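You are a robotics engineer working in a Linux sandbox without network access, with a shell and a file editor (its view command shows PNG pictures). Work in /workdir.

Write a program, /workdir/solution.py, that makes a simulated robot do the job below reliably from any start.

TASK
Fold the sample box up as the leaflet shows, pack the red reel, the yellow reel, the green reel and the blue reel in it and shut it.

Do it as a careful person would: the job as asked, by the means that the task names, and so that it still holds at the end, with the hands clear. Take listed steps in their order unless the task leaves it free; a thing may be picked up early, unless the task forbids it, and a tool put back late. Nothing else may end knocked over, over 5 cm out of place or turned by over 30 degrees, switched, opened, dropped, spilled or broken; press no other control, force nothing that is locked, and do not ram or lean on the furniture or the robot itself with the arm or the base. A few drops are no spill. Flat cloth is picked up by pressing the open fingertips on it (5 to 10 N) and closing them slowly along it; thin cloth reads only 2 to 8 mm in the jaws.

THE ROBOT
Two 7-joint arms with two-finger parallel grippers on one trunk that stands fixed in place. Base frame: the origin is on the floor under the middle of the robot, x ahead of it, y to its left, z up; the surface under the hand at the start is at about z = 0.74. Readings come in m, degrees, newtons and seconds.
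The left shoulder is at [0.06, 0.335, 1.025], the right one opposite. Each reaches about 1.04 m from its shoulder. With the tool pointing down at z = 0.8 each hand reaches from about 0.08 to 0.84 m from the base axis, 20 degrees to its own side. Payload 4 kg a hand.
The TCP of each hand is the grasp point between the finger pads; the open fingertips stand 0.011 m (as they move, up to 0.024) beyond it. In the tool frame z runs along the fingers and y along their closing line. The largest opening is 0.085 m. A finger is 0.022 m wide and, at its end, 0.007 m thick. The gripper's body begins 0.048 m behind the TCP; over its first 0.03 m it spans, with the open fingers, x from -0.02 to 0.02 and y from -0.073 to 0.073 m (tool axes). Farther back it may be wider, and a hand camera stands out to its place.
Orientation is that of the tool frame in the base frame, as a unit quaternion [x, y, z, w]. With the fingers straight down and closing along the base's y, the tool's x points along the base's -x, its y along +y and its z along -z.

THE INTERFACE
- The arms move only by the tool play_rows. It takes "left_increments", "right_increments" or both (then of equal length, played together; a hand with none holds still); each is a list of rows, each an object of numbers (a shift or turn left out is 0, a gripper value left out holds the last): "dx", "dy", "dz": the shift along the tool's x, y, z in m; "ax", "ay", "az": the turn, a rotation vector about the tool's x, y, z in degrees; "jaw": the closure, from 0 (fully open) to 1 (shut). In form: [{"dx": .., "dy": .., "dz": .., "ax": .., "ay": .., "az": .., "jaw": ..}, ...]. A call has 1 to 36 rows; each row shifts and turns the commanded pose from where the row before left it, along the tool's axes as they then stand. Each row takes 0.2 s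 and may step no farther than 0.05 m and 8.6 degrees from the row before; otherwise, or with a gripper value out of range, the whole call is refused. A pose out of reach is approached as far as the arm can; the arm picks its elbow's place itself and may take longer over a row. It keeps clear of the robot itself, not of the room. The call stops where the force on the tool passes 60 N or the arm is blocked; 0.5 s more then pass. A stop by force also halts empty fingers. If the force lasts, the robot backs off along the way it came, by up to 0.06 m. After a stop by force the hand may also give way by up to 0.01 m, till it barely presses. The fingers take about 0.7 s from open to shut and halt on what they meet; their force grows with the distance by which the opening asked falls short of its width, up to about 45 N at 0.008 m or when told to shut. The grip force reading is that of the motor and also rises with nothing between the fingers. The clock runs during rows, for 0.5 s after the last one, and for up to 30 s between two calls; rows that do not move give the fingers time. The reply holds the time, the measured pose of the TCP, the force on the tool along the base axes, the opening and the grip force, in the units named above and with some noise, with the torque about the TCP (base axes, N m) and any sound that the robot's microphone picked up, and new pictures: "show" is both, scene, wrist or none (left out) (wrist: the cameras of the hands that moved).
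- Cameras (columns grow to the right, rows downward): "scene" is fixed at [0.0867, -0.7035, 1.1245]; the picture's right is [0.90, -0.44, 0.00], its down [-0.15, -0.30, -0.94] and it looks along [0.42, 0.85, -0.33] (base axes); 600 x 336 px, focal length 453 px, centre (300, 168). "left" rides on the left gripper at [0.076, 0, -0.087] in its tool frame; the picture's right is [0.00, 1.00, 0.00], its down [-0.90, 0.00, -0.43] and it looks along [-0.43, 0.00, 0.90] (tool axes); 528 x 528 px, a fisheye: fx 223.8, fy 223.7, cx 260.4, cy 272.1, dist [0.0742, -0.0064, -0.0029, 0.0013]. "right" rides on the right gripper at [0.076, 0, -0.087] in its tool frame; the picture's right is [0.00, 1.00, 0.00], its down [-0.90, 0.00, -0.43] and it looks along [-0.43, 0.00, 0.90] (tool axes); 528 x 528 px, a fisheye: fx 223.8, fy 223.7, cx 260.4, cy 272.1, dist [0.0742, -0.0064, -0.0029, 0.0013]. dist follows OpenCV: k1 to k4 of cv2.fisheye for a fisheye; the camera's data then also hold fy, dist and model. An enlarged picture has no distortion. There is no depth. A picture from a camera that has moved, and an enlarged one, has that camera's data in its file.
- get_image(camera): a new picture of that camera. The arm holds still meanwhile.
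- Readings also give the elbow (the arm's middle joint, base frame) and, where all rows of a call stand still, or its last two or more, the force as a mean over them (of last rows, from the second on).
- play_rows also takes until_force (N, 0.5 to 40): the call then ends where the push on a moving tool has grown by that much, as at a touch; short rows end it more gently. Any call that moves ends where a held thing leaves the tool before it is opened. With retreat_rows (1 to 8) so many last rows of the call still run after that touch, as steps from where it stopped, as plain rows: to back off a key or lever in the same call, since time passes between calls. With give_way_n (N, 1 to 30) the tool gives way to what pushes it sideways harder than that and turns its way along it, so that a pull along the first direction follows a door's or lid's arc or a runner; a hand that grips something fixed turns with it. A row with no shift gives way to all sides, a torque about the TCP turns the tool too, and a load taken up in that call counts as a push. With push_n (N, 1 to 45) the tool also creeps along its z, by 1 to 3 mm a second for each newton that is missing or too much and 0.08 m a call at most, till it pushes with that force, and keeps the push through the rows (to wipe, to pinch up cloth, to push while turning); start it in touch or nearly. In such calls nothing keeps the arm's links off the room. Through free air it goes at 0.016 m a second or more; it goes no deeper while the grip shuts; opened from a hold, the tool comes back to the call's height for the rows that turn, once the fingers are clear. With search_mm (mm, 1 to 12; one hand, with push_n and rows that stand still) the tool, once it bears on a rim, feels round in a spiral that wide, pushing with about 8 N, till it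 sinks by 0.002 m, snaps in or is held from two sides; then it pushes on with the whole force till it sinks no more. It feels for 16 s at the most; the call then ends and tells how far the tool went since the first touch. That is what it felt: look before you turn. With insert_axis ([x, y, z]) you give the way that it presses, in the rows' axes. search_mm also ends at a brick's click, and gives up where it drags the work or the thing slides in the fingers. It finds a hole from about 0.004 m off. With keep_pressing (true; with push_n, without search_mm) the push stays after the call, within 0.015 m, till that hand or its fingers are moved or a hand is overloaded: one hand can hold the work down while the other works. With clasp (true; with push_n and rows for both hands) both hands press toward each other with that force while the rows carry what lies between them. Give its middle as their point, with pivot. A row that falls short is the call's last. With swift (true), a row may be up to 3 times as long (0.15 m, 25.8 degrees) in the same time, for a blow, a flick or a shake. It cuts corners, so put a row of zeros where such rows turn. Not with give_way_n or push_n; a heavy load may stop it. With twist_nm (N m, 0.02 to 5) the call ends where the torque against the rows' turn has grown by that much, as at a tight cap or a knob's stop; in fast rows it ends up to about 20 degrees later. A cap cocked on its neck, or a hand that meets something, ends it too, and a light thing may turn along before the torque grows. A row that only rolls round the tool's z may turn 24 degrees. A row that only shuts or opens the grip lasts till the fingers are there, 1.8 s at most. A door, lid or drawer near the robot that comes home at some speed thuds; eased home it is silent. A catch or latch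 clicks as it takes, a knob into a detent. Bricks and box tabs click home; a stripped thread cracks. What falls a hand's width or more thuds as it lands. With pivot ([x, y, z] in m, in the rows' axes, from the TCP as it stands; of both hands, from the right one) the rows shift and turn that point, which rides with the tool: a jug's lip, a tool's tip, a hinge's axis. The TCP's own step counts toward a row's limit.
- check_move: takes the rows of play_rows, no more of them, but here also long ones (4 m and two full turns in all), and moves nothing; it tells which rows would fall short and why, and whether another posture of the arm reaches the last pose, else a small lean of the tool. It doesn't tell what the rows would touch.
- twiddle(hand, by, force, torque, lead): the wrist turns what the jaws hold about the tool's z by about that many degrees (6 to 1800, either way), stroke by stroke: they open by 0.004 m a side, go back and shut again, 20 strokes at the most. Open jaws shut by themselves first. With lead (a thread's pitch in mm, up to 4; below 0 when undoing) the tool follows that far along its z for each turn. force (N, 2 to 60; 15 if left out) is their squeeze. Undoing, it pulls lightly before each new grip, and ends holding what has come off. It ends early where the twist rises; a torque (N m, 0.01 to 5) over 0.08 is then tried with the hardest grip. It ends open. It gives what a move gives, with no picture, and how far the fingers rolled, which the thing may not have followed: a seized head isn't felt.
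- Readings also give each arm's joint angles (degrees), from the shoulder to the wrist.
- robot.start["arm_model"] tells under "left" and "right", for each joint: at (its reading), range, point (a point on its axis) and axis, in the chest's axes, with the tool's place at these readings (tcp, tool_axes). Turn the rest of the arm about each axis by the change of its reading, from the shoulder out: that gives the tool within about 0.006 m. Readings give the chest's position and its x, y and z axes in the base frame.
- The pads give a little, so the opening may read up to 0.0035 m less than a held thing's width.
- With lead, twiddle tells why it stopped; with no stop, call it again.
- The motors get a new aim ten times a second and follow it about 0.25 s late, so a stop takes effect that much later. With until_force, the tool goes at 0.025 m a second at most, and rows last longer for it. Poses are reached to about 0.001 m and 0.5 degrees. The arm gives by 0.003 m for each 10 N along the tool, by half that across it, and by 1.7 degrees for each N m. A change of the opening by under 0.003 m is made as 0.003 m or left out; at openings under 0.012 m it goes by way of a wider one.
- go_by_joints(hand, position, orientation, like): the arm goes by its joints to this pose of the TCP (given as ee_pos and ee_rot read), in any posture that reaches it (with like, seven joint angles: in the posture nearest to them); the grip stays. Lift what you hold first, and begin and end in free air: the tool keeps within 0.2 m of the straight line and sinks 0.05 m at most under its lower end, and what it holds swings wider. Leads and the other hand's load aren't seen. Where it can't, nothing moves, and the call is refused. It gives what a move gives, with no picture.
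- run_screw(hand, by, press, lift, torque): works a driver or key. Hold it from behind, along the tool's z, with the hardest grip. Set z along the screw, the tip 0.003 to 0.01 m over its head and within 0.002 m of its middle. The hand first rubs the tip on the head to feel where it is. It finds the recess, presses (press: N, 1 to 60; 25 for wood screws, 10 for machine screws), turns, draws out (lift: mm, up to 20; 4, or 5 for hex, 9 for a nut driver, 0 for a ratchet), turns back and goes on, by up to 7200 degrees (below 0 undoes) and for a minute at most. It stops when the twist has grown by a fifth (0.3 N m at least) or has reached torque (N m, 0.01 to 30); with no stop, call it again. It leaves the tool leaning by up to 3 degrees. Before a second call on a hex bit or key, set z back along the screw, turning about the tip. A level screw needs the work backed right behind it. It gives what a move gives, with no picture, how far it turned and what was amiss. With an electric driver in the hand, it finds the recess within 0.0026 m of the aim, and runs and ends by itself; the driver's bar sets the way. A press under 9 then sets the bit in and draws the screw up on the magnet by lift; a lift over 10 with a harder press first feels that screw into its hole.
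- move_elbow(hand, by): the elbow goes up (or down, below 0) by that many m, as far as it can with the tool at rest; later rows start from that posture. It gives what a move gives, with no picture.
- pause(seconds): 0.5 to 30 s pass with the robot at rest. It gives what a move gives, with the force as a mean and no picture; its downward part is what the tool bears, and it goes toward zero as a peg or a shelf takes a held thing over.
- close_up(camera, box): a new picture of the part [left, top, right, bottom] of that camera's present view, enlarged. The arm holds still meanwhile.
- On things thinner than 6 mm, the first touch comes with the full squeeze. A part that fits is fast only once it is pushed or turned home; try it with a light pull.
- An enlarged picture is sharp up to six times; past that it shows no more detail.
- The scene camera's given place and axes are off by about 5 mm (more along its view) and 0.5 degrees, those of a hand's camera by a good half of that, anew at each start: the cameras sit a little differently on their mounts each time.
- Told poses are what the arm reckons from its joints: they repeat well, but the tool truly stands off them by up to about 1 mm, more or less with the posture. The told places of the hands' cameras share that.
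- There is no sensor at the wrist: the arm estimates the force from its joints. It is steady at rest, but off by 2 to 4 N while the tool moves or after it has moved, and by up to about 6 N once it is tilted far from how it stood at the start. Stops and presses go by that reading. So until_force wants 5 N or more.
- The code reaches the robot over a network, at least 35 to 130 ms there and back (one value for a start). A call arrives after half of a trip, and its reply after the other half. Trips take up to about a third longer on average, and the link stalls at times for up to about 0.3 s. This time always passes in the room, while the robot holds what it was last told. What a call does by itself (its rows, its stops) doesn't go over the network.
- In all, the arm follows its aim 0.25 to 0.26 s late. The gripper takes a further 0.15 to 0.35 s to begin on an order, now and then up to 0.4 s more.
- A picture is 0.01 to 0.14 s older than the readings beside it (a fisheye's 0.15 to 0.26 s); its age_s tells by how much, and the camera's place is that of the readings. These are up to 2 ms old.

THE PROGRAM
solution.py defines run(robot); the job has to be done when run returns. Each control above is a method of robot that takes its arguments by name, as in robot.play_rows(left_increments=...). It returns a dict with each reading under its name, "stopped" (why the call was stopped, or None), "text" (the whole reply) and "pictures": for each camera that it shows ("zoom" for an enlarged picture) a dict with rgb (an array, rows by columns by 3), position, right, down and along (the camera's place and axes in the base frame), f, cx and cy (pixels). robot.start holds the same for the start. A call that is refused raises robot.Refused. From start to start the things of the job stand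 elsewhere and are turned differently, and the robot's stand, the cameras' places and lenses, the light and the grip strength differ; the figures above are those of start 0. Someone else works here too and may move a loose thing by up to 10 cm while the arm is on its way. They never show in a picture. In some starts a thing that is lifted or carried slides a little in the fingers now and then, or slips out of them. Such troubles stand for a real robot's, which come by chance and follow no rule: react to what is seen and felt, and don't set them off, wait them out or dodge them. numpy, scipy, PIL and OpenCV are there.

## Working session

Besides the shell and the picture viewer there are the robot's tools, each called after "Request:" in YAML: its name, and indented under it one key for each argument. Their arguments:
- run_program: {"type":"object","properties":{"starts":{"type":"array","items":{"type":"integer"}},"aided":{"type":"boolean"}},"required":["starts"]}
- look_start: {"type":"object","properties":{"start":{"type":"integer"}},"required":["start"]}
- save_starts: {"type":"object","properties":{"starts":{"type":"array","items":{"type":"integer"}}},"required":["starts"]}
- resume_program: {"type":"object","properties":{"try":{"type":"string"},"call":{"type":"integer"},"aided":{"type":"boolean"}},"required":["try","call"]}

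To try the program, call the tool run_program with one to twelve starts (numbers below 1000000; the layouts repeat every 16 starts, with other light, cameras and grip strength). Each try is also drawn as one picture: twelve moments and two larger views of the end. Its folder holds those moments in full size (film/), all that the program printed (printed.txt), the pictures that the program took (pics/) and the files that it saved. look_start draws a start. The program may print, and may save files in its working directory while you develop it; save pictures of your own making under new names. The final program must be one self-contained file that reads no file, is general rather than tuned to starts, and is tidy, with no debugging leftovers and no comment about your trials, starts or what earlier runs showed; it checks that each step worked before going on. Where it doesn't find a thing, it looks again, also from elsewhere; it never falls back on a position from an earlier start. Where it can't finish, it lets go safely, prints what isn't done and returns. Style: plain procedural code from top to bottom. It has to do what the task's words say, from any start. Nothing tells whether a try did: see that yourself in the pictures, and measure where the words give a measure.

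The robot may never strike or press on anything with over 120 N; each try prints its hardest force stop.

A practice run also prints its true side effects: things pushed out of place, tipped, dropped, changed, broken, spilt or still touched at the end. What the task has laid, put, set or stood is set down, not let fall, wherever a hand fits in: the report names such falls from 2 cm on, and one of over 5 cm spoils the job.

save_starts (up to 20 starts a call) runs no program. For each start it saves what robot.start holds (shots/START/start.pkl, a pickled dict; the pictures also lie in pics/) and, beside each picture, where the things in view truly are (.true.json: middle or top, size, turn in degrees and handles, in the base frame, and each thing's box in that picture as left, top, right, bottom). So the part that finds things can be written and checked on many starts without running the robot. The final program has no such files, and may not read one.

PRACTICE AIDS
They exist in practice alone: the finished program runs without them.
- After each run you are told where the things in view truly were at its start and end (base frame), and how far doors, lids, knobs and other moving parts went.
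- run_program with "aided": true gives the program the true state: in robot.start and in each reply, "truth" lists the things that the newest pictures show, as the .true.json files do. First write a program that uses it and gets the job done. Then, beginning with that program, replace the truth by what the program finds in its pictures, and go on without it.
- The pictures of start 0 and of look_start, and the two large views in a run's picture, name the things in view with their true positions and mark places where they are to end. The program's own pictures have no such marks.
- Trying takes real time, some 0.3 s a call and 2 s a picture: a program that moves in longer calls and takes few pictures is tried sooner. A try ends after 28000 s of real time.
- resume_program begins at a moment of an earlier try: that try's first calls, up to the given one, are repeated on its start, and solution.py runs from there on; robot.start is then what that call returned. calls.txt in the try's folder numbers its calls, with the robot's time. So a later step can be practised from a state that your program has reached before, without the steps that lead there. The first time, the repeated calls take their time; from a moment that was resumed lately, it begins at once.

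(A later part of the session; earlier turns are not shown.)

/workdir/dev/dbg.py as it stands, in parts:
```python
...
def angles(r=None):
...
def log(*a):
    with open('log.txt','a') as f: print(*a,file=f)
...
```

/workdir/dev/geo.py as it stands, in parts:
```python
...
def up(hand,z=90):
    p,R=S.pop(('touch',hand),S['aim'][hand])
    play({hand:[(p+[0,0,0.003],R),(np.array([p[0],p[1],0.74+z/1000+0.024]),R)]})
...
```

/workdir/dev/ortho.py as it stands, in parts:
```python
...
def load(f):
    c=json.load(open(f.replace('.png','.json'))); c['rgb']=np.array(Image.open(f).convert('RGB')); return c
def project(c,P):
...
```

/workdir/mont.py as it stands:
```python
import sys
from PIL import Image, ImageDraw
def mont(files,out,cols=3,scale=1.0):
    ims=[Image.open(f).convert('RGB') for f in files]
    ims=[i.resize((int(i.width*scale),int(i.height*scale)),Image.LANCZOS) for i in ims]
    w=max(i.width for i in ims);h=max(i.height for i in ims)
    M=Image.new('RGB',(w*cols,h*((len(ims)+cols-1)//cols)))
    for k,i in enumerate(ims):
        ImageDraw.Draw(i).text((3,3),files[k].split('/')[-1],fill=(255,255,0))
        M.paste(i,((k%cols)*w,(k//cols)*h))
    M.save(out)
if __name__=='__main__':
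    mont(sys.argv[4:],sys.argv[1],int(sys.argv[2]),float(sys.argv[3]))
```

```bash
cd /workdir; cat dev/ortho.py; cat shots/7/pics/000_left.json; python - <<'E'
import pickle,json,glob,numpy as np,sys
sys.path.insert(0,'dev')
s=pickle.load(open('shots/7/start.pkl','rb'))
p=s['pictures']['left']; print({k:(v if k!='rgb' else (v.shape,v.dtype)) for k,v in p.items()})
from ortho import *
for i in range(16):
    T={}
    for f in glob.glob(f'shots/{i}/pics/*true*'):
        for t in json.load(open(f))['things']: T[t['name']]=t
    b=T['sample box']; c=np.array(b['centre']); a=np.radians(b['yaw']); R=np.array([[np.cos(a),-np.sin(a),0],[np.sin(a),np.cos(a),0],[0,0,1]])
    s=pickle.load(open(f'shots/{i}/start.pkl','rb'))
    out=''
    for h in ('left','right'):
        cam=s['pictures'][h]
        def col(P):
            q=project(cam,np.array(P)); q=np.round(q[...,:2]).astype(int) if not isinstance(q,tuple) else np.round(np.stack(q[:2],-1)).astype(int)
            return np.median(cam['rgb'][np.clip(q[:,1],0,527),np.clip(q[:,0],0,527)],0).astype(int)
        card=col([c+R@[u,v,0] for u in(-.05,0,.05) for v in (-.05,0,.05)]); tab=col([c+R@[u,v,0] for u in(.15,.16) for v in (-.15,-.1,-.05,0,.05,.1)])
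        f=lambda x:'%.2f'%((x[0]-x[2])/x.sum())
        out+=' %s %s | %s %s ||'%(card,f(card),tab,f(tab))
    print(i,out, np.round(s['left_ee_pos'],2),np.round(s['right_ee_pos'],2),np.round(s['left_ee_rot'],2))
E
```

```text
import json,numpy as np,cv2
from PIL import Image
def load(f):
    c=json.load(open(f.replace('.png','.json'))); c['rgb']=np.array(Image.open(f).convert('RGB')); return c
def project(c,P):
    d=np.asarray(P)-np.array(c['position'])
    x,y,z=d@np.array(c['right']),d@np.array(c['down']),d@np.array(c['along'])
    if c.get('model')=='fisheye':
        r=np.hypot(x,y)+1e-12; th=np.arctan2(r,z); k=c['dist']
        td=th*(1+k[0]*th**2+k[1]*th**4+k[2]*th**6+k[3]*th**8)
        return np.stack([c['cx']+c['f']*td*x/r,c['cy']+c['fy']*td*y/r],-1)
    return np.stack([c['cx']+c['f']*x/z,c['cy']+c['f']*y/z],-1)
{"position": [0.4271, 0.2033, 1.067], "right": [-0.0003, 1.0, 0.0001], "down": [0.9025, 0.0002, 0.4308], "along": [0.4308, 0.0003, -0.9025], "f": 223.8, "cx": 260.4, "cy": 272.1, "fy": 223.7, "dist": [0.0742, -0.0064, -0.0029, 0.0013], "model": "fisheye", "age_s": 0.207}{'position': array([0.4271, 0.2033, 1.067 ]), 'right': array([-3.e-04,  1.e+00,  1.e-04]), 'down': array([9.025e-01, 2.000e-04, 4.308e-01]), 'along': array([ 4.308e-01,  3.000e-04, -9.025e-01]), 'f': 223.8, 'cx': 260.4, 'cy': 272.1, 'fy': 223.7, 'dist': array([ 0.0742, -0.0064, -0.0029,  0.0013]), 'model': 'fisheye', 'age_s': 0.207, 'rgb': ((528, 528, 3), dtype('uint8'))}
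0  [112  91  65] 0.18 | [84 84 82] 0.01 || [128 106  77] 0.16 | [93 94 90] 0.01 || [0.52 0.15 0.98] [ 0.49 -0.24  1.02] [0. 1. 0. 0.]
1  [127 103  69] 0.19 | [101 101  91] 0.03 || [112  89  60] 0.20 | [86 84 76] 0.04 || [0.56 0.28 0.97] [ 0.53 -0.13  0.98] [0. 1. 0. 0.]
2  [166 137  94] 0.18 | [127 129 115] 0.03 || [145 113  75] 0.21 | [111 106  94] 0.05 || [0.52 0.17 0.99] [ 0.44 -0.14  1.06] [-0.  1.  0.  0.]
3  [114  93  68] 0.17 | [84 84 81] 0.01 || [111  91  68] 0.16 | [82 84 81] 0.00 || [0.5  0.21 1.  ] [ 0.49 -0.23  1.06] [ 0.  1. -0.  0.]
4  [129 105  77] 0.17 | [96 96 93] 0.01 || [123  98  71] 0.18 | [86 85 83] 0.01 || [0.48 0.24 1.03] [ 0.51 -0.18  1.01] [ 0.  1. -0.  0.]
5  [86 71 48] 0.19 | [60 61 56] 0.02 || [119  93  60] 0.22 | [82 79 69] 0.06 || [0.52 0.16 0.99] [ 0.49 -0.24  1.06] [0. 1. 0. 0.]
6  [123  99  74] 0.17 | [96 99 96] 0.00 || [106  88  67] 0.15 | [79 81 81] -0.01 || [0.43 0.17 1.07] [ 0.54 -0.32  0.98] [0. 1. 0. 0.]
7  [107  90  63] 0.17 | [85 87 82] 0.01 || [110  92  65] 0.17 | [81 84 77] 0.02 || [0.5  0.2  0.98] [ 0.49 -0.22  1.06] [-0.  1.  0.  0.]
8  [146 116  80] 0.19 | [103 100  91] 0.04 || [129 103  72] 0.19 | [96 94 88] 0.03 || [0.44 0.14 1.08] [ 0.5  -0.22  1.04] [0. 1. 0. 0.]
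9  [159 139 107] 0.13 | [120 128 129] -0.02 || [156 128  95] 0.16 | [114 114 111] 0.01 || [0.56 0.28 0.98] [ 0.5  -0.2   0.98] [-0.  1.  0.  0.]
10  [161 132  95] 0.17 | [121 121 115] 0.02 || [152 124  89] 0.17 | [112 111 104] 0.02 || [0.48 0.25 1.03] [ 0.5  -0.22  1.04] [0. 1. 0. 0.]
11  [125 102  75] 0.17 | [94 93 89] 0.02 || [122 100  74] 0.16 | [90 92 90] 0.00 || [0.5  0.21 1.02] [ 0.51 -0.2   0.98] [0. 1. 0. 0.]
12  [136 109  77] 0.18 | [98 96 89] 0.03 || [144 121  89] 0.16 | [102 106 101] 0.00 || [0.51 0.18 1.03] [ 0.51 -0.19  0.99] [-0.  1.  0.  0.]
13  [165 139  96] 0.17 | [137 138 131] 0.01 || [159 125  82] 0.21 | [127 121 106] 0.06 || [0.5  0.22 1.02] [ 0.43 -0.16  1.07] [ 0.  1. -0.  0.]
14  [158 121  83] 0.21 | [121 116 103] 0.05 || [137 106  71] 0.21 | [98 94 84] 0.05 || [0.49 0.22 0.99] [ 0.44 -0.12  1.04] [ 0.  1. -0. -0.]
15  [140 120  89] 0.15 | [109 114 113] -0.01 || [114 101  77] 0.13 | [86 95 95] -0.03 || [0.53 0.12 1.  ] [ 0.54 -0.33  0.99] [0. 1. 0. 0.]
```

View /workdir/runs/049_start7/pics/228_right.png

```text
The path /workdir/runs/049_start7/pics/228_right.png does not exist. Please provide a valid path.
```

```bash
cd /workdir; ls runs | tr '\n' ' '; ls runs/049_start7/pics runs/050_start7/pics; python mont.py pics/m.png 2 1.5 runs/050_start7/pics/228_right.png shots/9/pics/000_left.png
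```

```text
002_start7 003_start7 004_start7 005_start7 006_start7 007_start7 008_start7 009_start7 010_start7 011_start7 012_start7 013_start7 014_start7 015_start7 016_start7 017_start7 018_start7 019_start7 020_start7 021_start7 022_start7 023_start7 024_start7 025_start7 026_start7 027_start7 028_start7 029_start7 030_start7 031_start7 032_start7 033_start7 034_start7 035_start7 036_start7 037_start7 038_start7 039_start7 040_start7 041_start7 042_start7 043_start7 044_start7 045_start7 046_start7 047_start7 048_start7 049_start7 050_start7 runs/049_start7/pics:
198_scene.json
198_scene.png
226_right.json
226_right.png

runs/050_start7/pics:
228_right.json
228_right.png
270_scene.json
270_scene.png
272_scene.json
272_scene.png
274_scene.json
274_scene.png
275_zoom.json
275_zoom.png
```

View /workdir/pics/m.png

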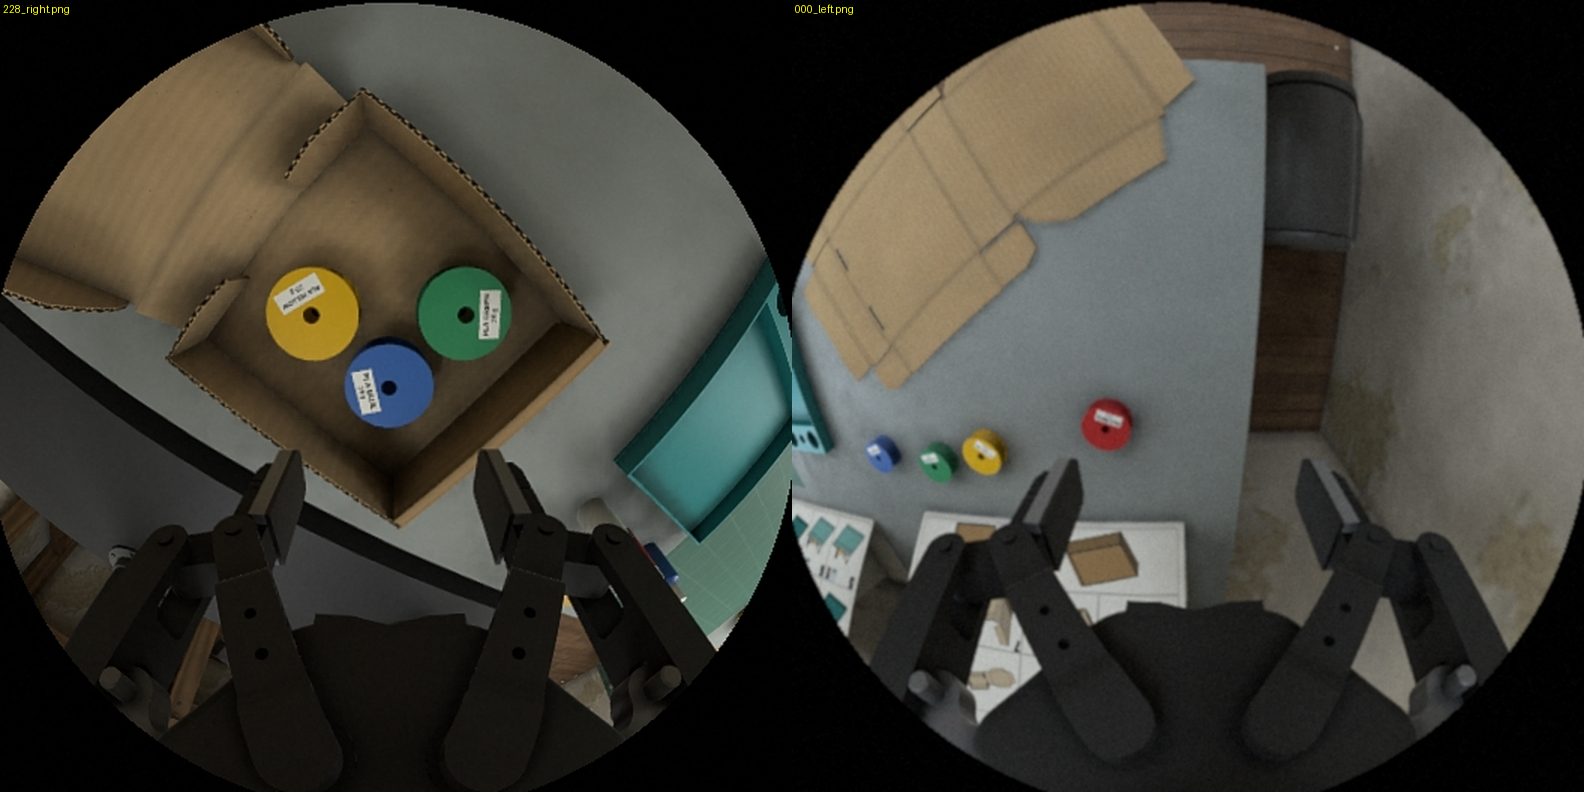

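```bash
cd /workdir
mkdir -p src; cat > src/a_head.py <<'E'
"""Fold the sample box as the leaflet shows, pack the four reels in it and shut it.

Lengths are in mm and angles in degrees. The box frame has its origin on the table under the middle
of the box's floor, with u across the blank away from the robot, v toward the lid and z up. A
direction in that frame is an angle from u. A hand's pose is (TCP, axes, opening) in the base frame.
"""
from types import SimpleNamespace

import cv2
import numpy as np
from scipy.ndimage import map_coordinates
from scipy.optimize import least_squares
from scipy.spatial.transform import Rotation

HANDS = ("left", "right")
UP = np.array([0.0, 0.0, 1.0])
DOWN = np.diag([-1.0, 1.0, -1.0])
OPEN = 85
TIP = 11            # half the width of a fingertip
WRIST = 310         # from the TCP back to the wrist
REACH = 690         # from the shoulder to the wrist, with some bend left in the elbow
CARD = 3
REEL_RADIUS, REEL_HEIGHT = 27, 22
REEL_HUES = {"red": 358, "yellow": 45, "green": 148, "blue": 220}
REEL_SPOTS = {"red": (33, 33), "yellow": (-33, 33), "green": (33, -33), "blue": (-33, -33)}
SIDES = {"far": 1, "near": -1}
ENDS = {"front": -1, "back": 1}


def both_halves(half):
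    return half + [(-u, v) for u, v in half[::-1]]


# The flat blank. For each panel: what it hangs on, a point of its crease, the direction from the
# crease to its free edge, and its outline.
PANELS = {
    "floor": (None, (0, 0), 0, both_halves([(86.5, -91.5), (86.5, 91.5)])),
    "front wall": ("floor", (0, -91.5), 270, both_halves([(88, -91.5), (88, -139.7)])),
    "wall top": ("front wall", (0, -139.7), 270, both_halves([(84.5, -139.7), (84.5, -146.5)])),
    "inner wall": ("wall top", (0, -146.5), 270,
                   both_halves([(84, -146.5), (81, -193), (66, -193), (65, -196), (33, -196), (32, -193)])),
    "back wall": ("floor", (0, 91.5), 90, both_halves([(88, 91.5), (88, 139.7)])),
    "lid": ("back wall", (0, 139.7), 90, both_halves([(83.5, 139.7), (83.5, 312.6)])),
    "flap": ("lid", (0, 312.6), 90, both_halves([(78.5, 312.6), (67, 355)])),
}
for _side, _sign in SIDES.items():
    for _name, _parent, _crease, _outward, _outline in (
            ("side", "floor", (86.5, 0), 90 - 90 * _sign, [(86.5, -88.3), (135, -88.3), (135, 88.3), (86.5, 88.3)]),
            ("front ear", _side + " side", (110, -88.3), 270,
             [(89.5, -88.3), (89.5, -147), (123, -147), (133, -128), (133, -88.3)]),
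            ("back ear", _side + " side", (110, 88.3), 90,
             [(90.5, 88.3), (90.5, 142.5), (125, 142.5), (134, 122), (134, 88.3)]),
            ("wing", "lid", (82, 226), 90 - 90 * _sign,
             [(82, 145), (92, 147.5), (103, 156), (114, 170), (124, 189), (124, 292), (82, 307)])):
        PANELS[f"{_side} {_name}"] = (_parent, (_sign * _crease[0], _crease[1]), _outward,
                                      [(_sign * u, v) for u, v in _outline])

S = SimpleNamespace()


class Setback(Exception):
    """A step went wrong; it may be tried again."""


class Unfinished(Exception):
    """The job can't be finished."""


# ---------------------------------------------------------------- geometry

def unit(angle):
    return np.array([np.cos(np.radians(angle)), np.sin(np.radians(angle))])


def flat(angle):
    return np.append(unit(angle), 0)


def rot(axis, angle):
    return Rotation.from_rotvec(np.asarray(axis, float) * angle, degrees=True).as_matrix()


def to_base(points, box=None):
    x, y, z, yaw = S.box if box is None else box
    return np.asarray(points, float) @ rot(UP, yaw).T + [x, y, z]


def to_box(points):
    return (np.asarray(points, float) - S.box[:3]) @ rot(UP, S.box[3])


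def folded(name, points, angles):
    """Where points of a flat panel are, in the box frame, with the creases at these angles."""
    points = np.asarray(points, float)
    while name != "floor":
        parent, crease, outward, _ = PANELS[name]
        pivot = np.append(crease, CARD / 2)
        points = (points - pivot) @ rot(flat(outward - 90), angles[name]).T + pivot
        name = parent
    return points


def rim(name, spacing):
    """Points all round a flat panel, and the outward normal at each."""
    corners = np.array(PANELS[name][3], float)
    following = np.roll(corners, -1, axis=0)
    sense = np.sign(np.sum(corners[:, 0] * following[:, 1] - corners[:, 1] * following[:, 0]))
    points, normals = [], []
    for a, b in zip(corners, following):
        length = np.linalg.norm(b - a)
        count = int(np.ceil(length / spacing))
        points += [[*(a + (b - a) * (i + 0.5) / count), 0] for i in range(count)]
        normals += [np.array([b[1] - a[1], a[0] - b[0], 0]) * sense / length] * count
    return np.array(points), np.array(normals)
E
cat > src/c_see.py <<'E'


# ---------------------------------------------------------------- seeing

def as_view(hand, picture):
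    """A hand camera's picture with its warmth: about 0 on the grey table and 0.17 on the brown card."""
    rgb = picture["rgb"].astype(np.float32)
    soft = cv2.GaussianBlur(rgb, (0, 0), 1.0)
    return SimpleNamespace(
        hand=hand, lens=picture, rgb=rgb, soft=soft, light=soft.mean(axis=2),
        warmth=(soft[..., 0] - soft[..., 2]) / (soft.sum(axis=2) + 1),
        position=np.array(picture["position"]) * 1000,
        axes=np.array([picture["right"], picture["down"], picture["along"]]).T)


def snap(hand):
    reply = S.robot.get_image(camera=hand)
    note_truth(reply)  #DEV
    return as_view(hand, reply["pictures"][hand])


def project(view, points, mount=None):
    """Pixels of base-frame points. The mount is the camera's shift and turn from where it is told to be."""
    mount = S.mounts[view.hand] if mount is None else mount
    x, y, z = np.moveaxis(((points - view.position) @ view.axes - mount[:3]) @ rot(mount[3:], 1), -1, 0)
    radius = np.hypot(x, y) + 1e-9
    angle = np.minimum(np.arctan2(radius, z), 1.5)
    bent = angle * np.polyval([*view.lens["dist"][::-1], 1], angle ** 2) / radius
    return np.stack([view.lens["cx"] + view.lens["f"] * bent * x, view.lens["cy"] + view.lens["fy"] * bent * y], -1)


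def sample(image, pixels):
    return map_coordinates(image, [pixels[..., 1], pixels[..., 0]], order=1)


def in_sight(view, pixels):
    return np.hypot(pixels[..., 0] - view.lens["cx"], pixels[..., 1] - view.lens["cy"]) < 240


def table_grid(centre, half, step):
    """Points of a level square round the centre, with x along the columns and y along the rows."""
    offsets = np.arange(-half, half + 1, step)
    return centre + np.stack([*np.meshgrid(offsets, offsets), np.zeros((len(offsets),) * 2)], -1)


def silhouette(view):
    """Points of the box's outline in this view (box frame), with the outward direction in the picture."""
    eye = to_box(view.position)
    cover = np.zeros(view.light.shape, np.uint8)
    points, beyond = [], []
    for name in PANELS:
        edge, normal = rim(name, 6)
        low, high, out = (folded(name, edge + shift, S.angles) for shift in (0, UP * CARD, normal))
        for face in (low, high):
            cv2.fillPoly(cover, [np.round(project(view, to_base(face))).astype(np.int32)], 1)
        seen_face = high if (eye - low[0]) @ (high[0] - low[0]) > 0 else low
        cut_shows = np.sum((eye - low) * (out - low), axis=1) > 0
        points.append(np.where(cut_shows[:, None], (low + high) / 2, seen_face))
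        beyond.append(np.stack([out - low, np.cross(out - low, high - low) / CARD], 1))
    points, beyond = np.concatenate(points), np.concatenate(beyond)
    pixels = project(view, to_base(points))
    out, along = (project(view, to_base(points + beyond[:, i])) - pixels for i in (0, 1))
    normals = along[:, ::-1] * [1, -1] / (np.linalg.norm(along, axis=1, keepdims=True) + 1e-9)
    spread = np.sum(normals * out, axis=1)
    normals *= np.sign(spread)[:, None]
    keep = in_sight(view, pixels) & (np.abs(spread) > 0.15)
    for distance in (4, 8):
        keep &= sample(cover, np.round(pixels + normals * distance)) == 0
    return points[keep], pixels[keep], normals[keep]


def card_edges(view, window):
    """Match the outline with steps from card to table within the window (pixels).

    Gives the matched points, where they are seen, their normals, and how many points were in plain view.
    """
    points, pixels, normals = silhouette(view)
    offsets = np.arange(-window - 5, window + 5.1, 0.5)
    line = pixels[:, None] + normals[:, None] * offsets[:, None]
    warmth, light, brown = (sample(image, line) for image in
                            (view.warmth, view.light, view.soft[..., 0] - view.soft[..., 2]))
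    inner, outer = warmth[:, 4:-16], warmth[:, 16:-4]
    plausible = (inner - outer > 0.07) & (inner > 0.1) & (inner < 0.3) & (np.abs(outer) < 0.1)
    plausible &= (light[:, 16:-4] > 0.4 * light[:, 4:-16]) & (light[:, 4:-16] > 25)
    step = np.where(plausible, brown[:, 7:-13] - brown[:, 13:-7], 0)
    rows, best = np.arange(len(points)), step.argmax(axis=1)
    profile = brown[rows[:, None], best[:, None] + np.arange(21)]
    inside, outside = profile[:, 3:5].mean(axis=1), profile[:, -5:-3].mean(axis=1)
    share = np.clip((profile[:, 5:16] - outside[:, None]) / np.maximum(inside - outside, 1)[:, None], 0, 1)
    shift = offsets[best + 5] - 0.25 + 0.5 * share.sum(axis=1)
    found = step[rows, best] > 5
    plain = light.min(axis=1) > 0.35 * light.max(axis=1)
    return points[found], (pixels + normals * shift[:, None])[found], normals[found], np.sum(plain | found)


def fit_box(views, windows, calibrate=False):
    """Move the model onto the edges in the views. Gives the share of the outline that then fits.

    While calibrating, the table's height and the cameras' mounts are fitted too.
    """
    guess = np.concatenate([S.box, S.mounts["left"], S.mounts["right"]])
    doubt = np.array([30, 30, 10, 10] + [2.5, 2.5, 2.5, 0.3, 0.3, 0.3] * 2)
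    free = np.arange(16) if calibrate else np.array([0, 1, 3])
    change = np.zeros(len(free))

    def unpack(change):
        values = guess.copy()
        values[free] += change
        return values[:4], {"left": values[4:10], "right": values[10:]}

    def misfits(change):
        box, mounts = unpack(change)
        parts = []
        for view, (points, seen, normals, _) in zip(views, matches):
            off = np.sum((project(view, to_base(points, box), mounts[view.hand]) - seen) * normals, axis=1)
            parts.append(off / (0.5 + 0.03 * points[:, 2]))
        return np.concatenate(parts)

    def cost(change):
        off = misfits(change)
        return np.append(np.sign(off) * np.sqrt(np.log1p((off / softness) ** 2)) * softness, change / doubt[free])

    for window in windows:
        matches, softness = [card_edges(view, window) for view in views], window / 2
        change = least_squares(cost, change, diff_step=None, x_scale=doubt[free], max_nfev=25).x
        S.box, S.mounts = unpack(change)
    fitting = np.sum(np.abs(misfits(change)) < 3)
    S.last_fit = (fitting, sum(match[3] for match in matches), np.median(np.abs(misfits(change))) if fitting else 9)  #DEV
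    return fitting / max(sum(match[3] for match in matches), 40)


def search_box(views, distance, turn):
    """Put the model where its shape best matches the brown of the views, within a distance and a turn."""
    step, size = 4, 100
    maps = []
    for view in views:
        pixels = project(view, table_grid(S.box[:3], (size + distance // step) * step, step))
        brown = np.interp(sample(view.warmth, pixels), [0.05, 0.14, 0.26, 0.34], [-1, 1, 1, 0])
        maps.append((brown * in_sight(view, pixels) * (sample(view.light, pixels) > 30)).astype(np.float32))
    faces = [folded(name, rim(name, 20)[0], S.angles) for name in PANELS]
    best = (-np.inf, S.box)
    for yaw in S.box[3] + np.arange(-turn, turn + 1, 2):
        score = 0
        for view, brown in zip(views, maps):
            eye = view.position - S.box[:3]
            shape = np.zeros((2 * size + 1,) * 2, np.float32)
            for face in faces:
                face = face @ rot(UP, yaw).T
                shadow = eye + (face - eye) * eye[2] / np.maximum(eye[2] - face[:, 2:], 30)
                cv2.fillPoly(shape, [np.round(shadow[:, :2] / step + size).astype(np.int32)], 1)
            score = score + cv2.matchTemplate(brown, shape - cv2.blur(shape, (15, 15)), cv2.TM_CCORR)
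        row, column = np.unravel_index(score.argmax(), score.shape)
        if score.max() > best[0]:
            shift = (np.array([column, row]) - distance // step) * step
            best = (score.max(), np.array([*(S.box[:2] + shift), S.box[2], yaw]))
    S.box = best[1]


def locate_box(views):
    """Follow the box in the views. Tells whether it was found."""
    before = S.box
    if fit_box(views, (6, 3)) > 0.55:
        return True
    S.box = before
    search_box(views, 160, 40)
    if fit_box(views, (12, 6, 3)) > 0.55:
        return True
    S.box = before
    return False


def crease_angle(view, name, candidates):
    """The angle of a crease at which the panel's free edges lie on the sharpest lines of the view."""
    _, crease, outward, _ = PANELS[name]
    edge, _ = rim(name, 2)
    edge = edge[(edge[:, :2] - crease) @ unit(outward) > 15] + UP * CARD / 2
    level = np.log(cv2.GaussianBlur(view.rgb.mean(axis=2), (0, 0), 0.7) + 10)
    sharpness = np.minimum(np.hypot(*np.gradient(level)), 0.12)
    sharpness = cv2.GaussianBlur(sharpness * (view.warmth > 0.05), (0, 0), 1.0)
    scores = [sample(sharpness, project(view, to_base(folded(name, edge, {**S.angles, name: angle})))).mean()
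              for angle in candidates]
    S.last_scores = scores  #DEV
    return float(candidates[int(np.argmax(scores))])
E
cat > tv1.py <<'E'
import pickle,json,glob,time,sys
exec(open('src/a_head.py').read()+open('src/c_see.py').read())
from PIL import Image
def truth(i):
    T={}
    for f in glob.glob(f'shots/{i}/pics/*true*'):
        for t in json.load(open(f))['things']: T[t['name']]=t
    return T
def draw(view):
    im=cv2.resize(np.clip(view.rgb*1.3,0,255).astype(np.uint8),None,fx=2,fy=2,interpolation=cv2.INTER_CUBIC)
    p,px,n=silhouette(view)
    for q in px: cv2.circle(im,tuple(np.round(q*2+.5).astype(int)),1,(255,0,0),-1)
    for q in card_edges(view,3)[1]: cv2.circle(im,tuple(np.round(q*2+.5).astype(int)),1,(0,255,0),-1)
    return im
if __name__=='__main__':
  for i in range(16):
    s=pickle.load(open(f'shots/{i}/start.pkl','rb')); T=truth(i); b=T['sample box']
    S.box=np.array([450,0,740,0.]); S.mounts={h:np.zeros(6) for h in HANDS}; S.angles=dict.fromkeys(PANELS,0)
    views=[as_view(h,s['pictures'][h]) for h in HANDS]
    t=time.time(); search_box(views,280,50); c=S.box.copy(); t1=time.time()
    q=fit_box(views,(12,6,3),True)
    tr=np.array([b['centre'][0]*1000,b['centre'][1]*1000,740,b['yaw']])
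    print(i,np.round(c-tr),np.round(S.box-tr,1),'q%.2f'%q,np.round(S.last_fit,2),np.round(S.mounts['left'],1),'%.1f %.1f'%(t1-t,time.time()-t1))
    if i==7: Image.fromarray(np.hstack([draw(v) for v in views])).save('pics/m.png')
E
python tv1.py
```

```text
0 [-1. -2.  0.  1.] [-5.  -0.5 -3.6  0.5] q1.00 [3.29e+02 3.30e+02 2.30e-01] [-0.9 -0.4 -3.2  0.4  0.2  0.3] 0.4 0.1
1 [-5. -4.  0. -1.] [-3.7  1.3 -2.6  0.2] q0.99 [3.85e+02 3.87e+02 2.80e-01] [-0.6 -1.  -4.2  0.2  0.8  0.3] 0.4 0.1
2 [0. 4. 0. 0.] [-2.3  2.8 -3.5  0.2] q0.93 [4.42e+02 4.75e+02 4.40e-01] [ 0.1  2.7  1.2  0.7  0.4 -0. ] 0.4 0.1
3 [ 0.  3.  0. -1.] [-1.   1.9 -3.6 -0.3] q0.93 [4.32e+02 4.65e+02 3.20e-01] [-1.1  0.6  1.8  0.3  0.4  0.2] 0.4 0.1
4 [-3. -3.  0. -1.] [-2.2 -2.7 -5.7 -0.1] q0.94 [3.60e+02 3.85e+02 3.20e-01] [-0.6  0.2 -2.6  0.4  0.4  0.2] 0.4 0.1
5 [0. 1. 0. 0.] [-3.2  0.6 -0.4  0.3] q1.00 [3.35e+02 3.35e+02 2.40e-01] [-3.   0.8 -0.5  0.6  0.4 -0. ] 0.4 0.1
6 [-4.  0.  0. -1.] [ 0.9  3.2 -0.6 -0.1] q1.00 [4.07e+02 4.08e+02 3.00e-01] [-3.4 -0.1 -0.1 -0.3  0.6  0.1] 0.4 0.1
7 [-1. -2.  0.  0.] [-4.2  1.8  0.2  0.2] q1.00 [3.87e+02 3.87e+02 3.20e-01] [-1.8 -0.5  0.7  0.4  0.8  0.2] 0.4 0.1
8 [-2. -1.  0.  1.] [-5.   1.5 -2.9  0.2] q0.90 [4.00e+02 4.44e+02 3.70e-01] [-4.6  0.7 -2.4  0.1  0.6  0.3] 0.4 0.1
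9 [-5.  1.  0.  0.] [-4.6 -1.1 -6.3  0.5] q0.95 [3.00e+02 3.16e+02 2.50e-01] [-2.5 -0.7 -2.7  0.5 -0.   0.1] 0.4 0.1
10 [ 1. -1.  0.  0.] [-0.9  1.9 -4.3 -0.5] q0.99 [4.92e+02 4.98e+02 2.20e-01] [-2.   1.6 -4.2  0.3  0.8  0.3] 0.4 0.1
11 [-1. -1.  0. -1.] [-2.3  3.5 -0.1 -0.4] q0.92 [4.15e+02 4.49e+02 3.10e-01] [-3.1 -2.  -2.9 -0.1  0.5  0.2] 0.3 0.1
12 [ 2. -4.  0.  1.] [ 3.7 -0.4  1.4 -0.1] q0.95 [5.24e+02 5.53e+02 3.40e-01] [-1.2  1.2  3.1 -0.5  0.6 -0.2] 0.3 0.1
13 [ 1. -1.  0.  1.] [-1.   2.5 -2.4  0.1] q0.98 [4.68e+02 4.76e+02 2.40e-01] [0.  1.  0.7 0.  0.8 0.5] 0.4 0.1
14 [-1.  2.  0.  0.] [ 0.3  2.9 -0.6 -0.3] q0.99 [5.12e+02 5.18e+02 3.00e-01] [ 0.1  0.5 -1.   0.1  0.9  0.4] 0.4 0.1
15 [-3.  0.  0.  0.] [-2.6  1.4 -1.4  0.3] q0.99 [3.26e+02 3.29e+02 3.10e-01] [-3.6  1.9 -1.2  0.5  0.8  0.2] 0.4 0.1
```

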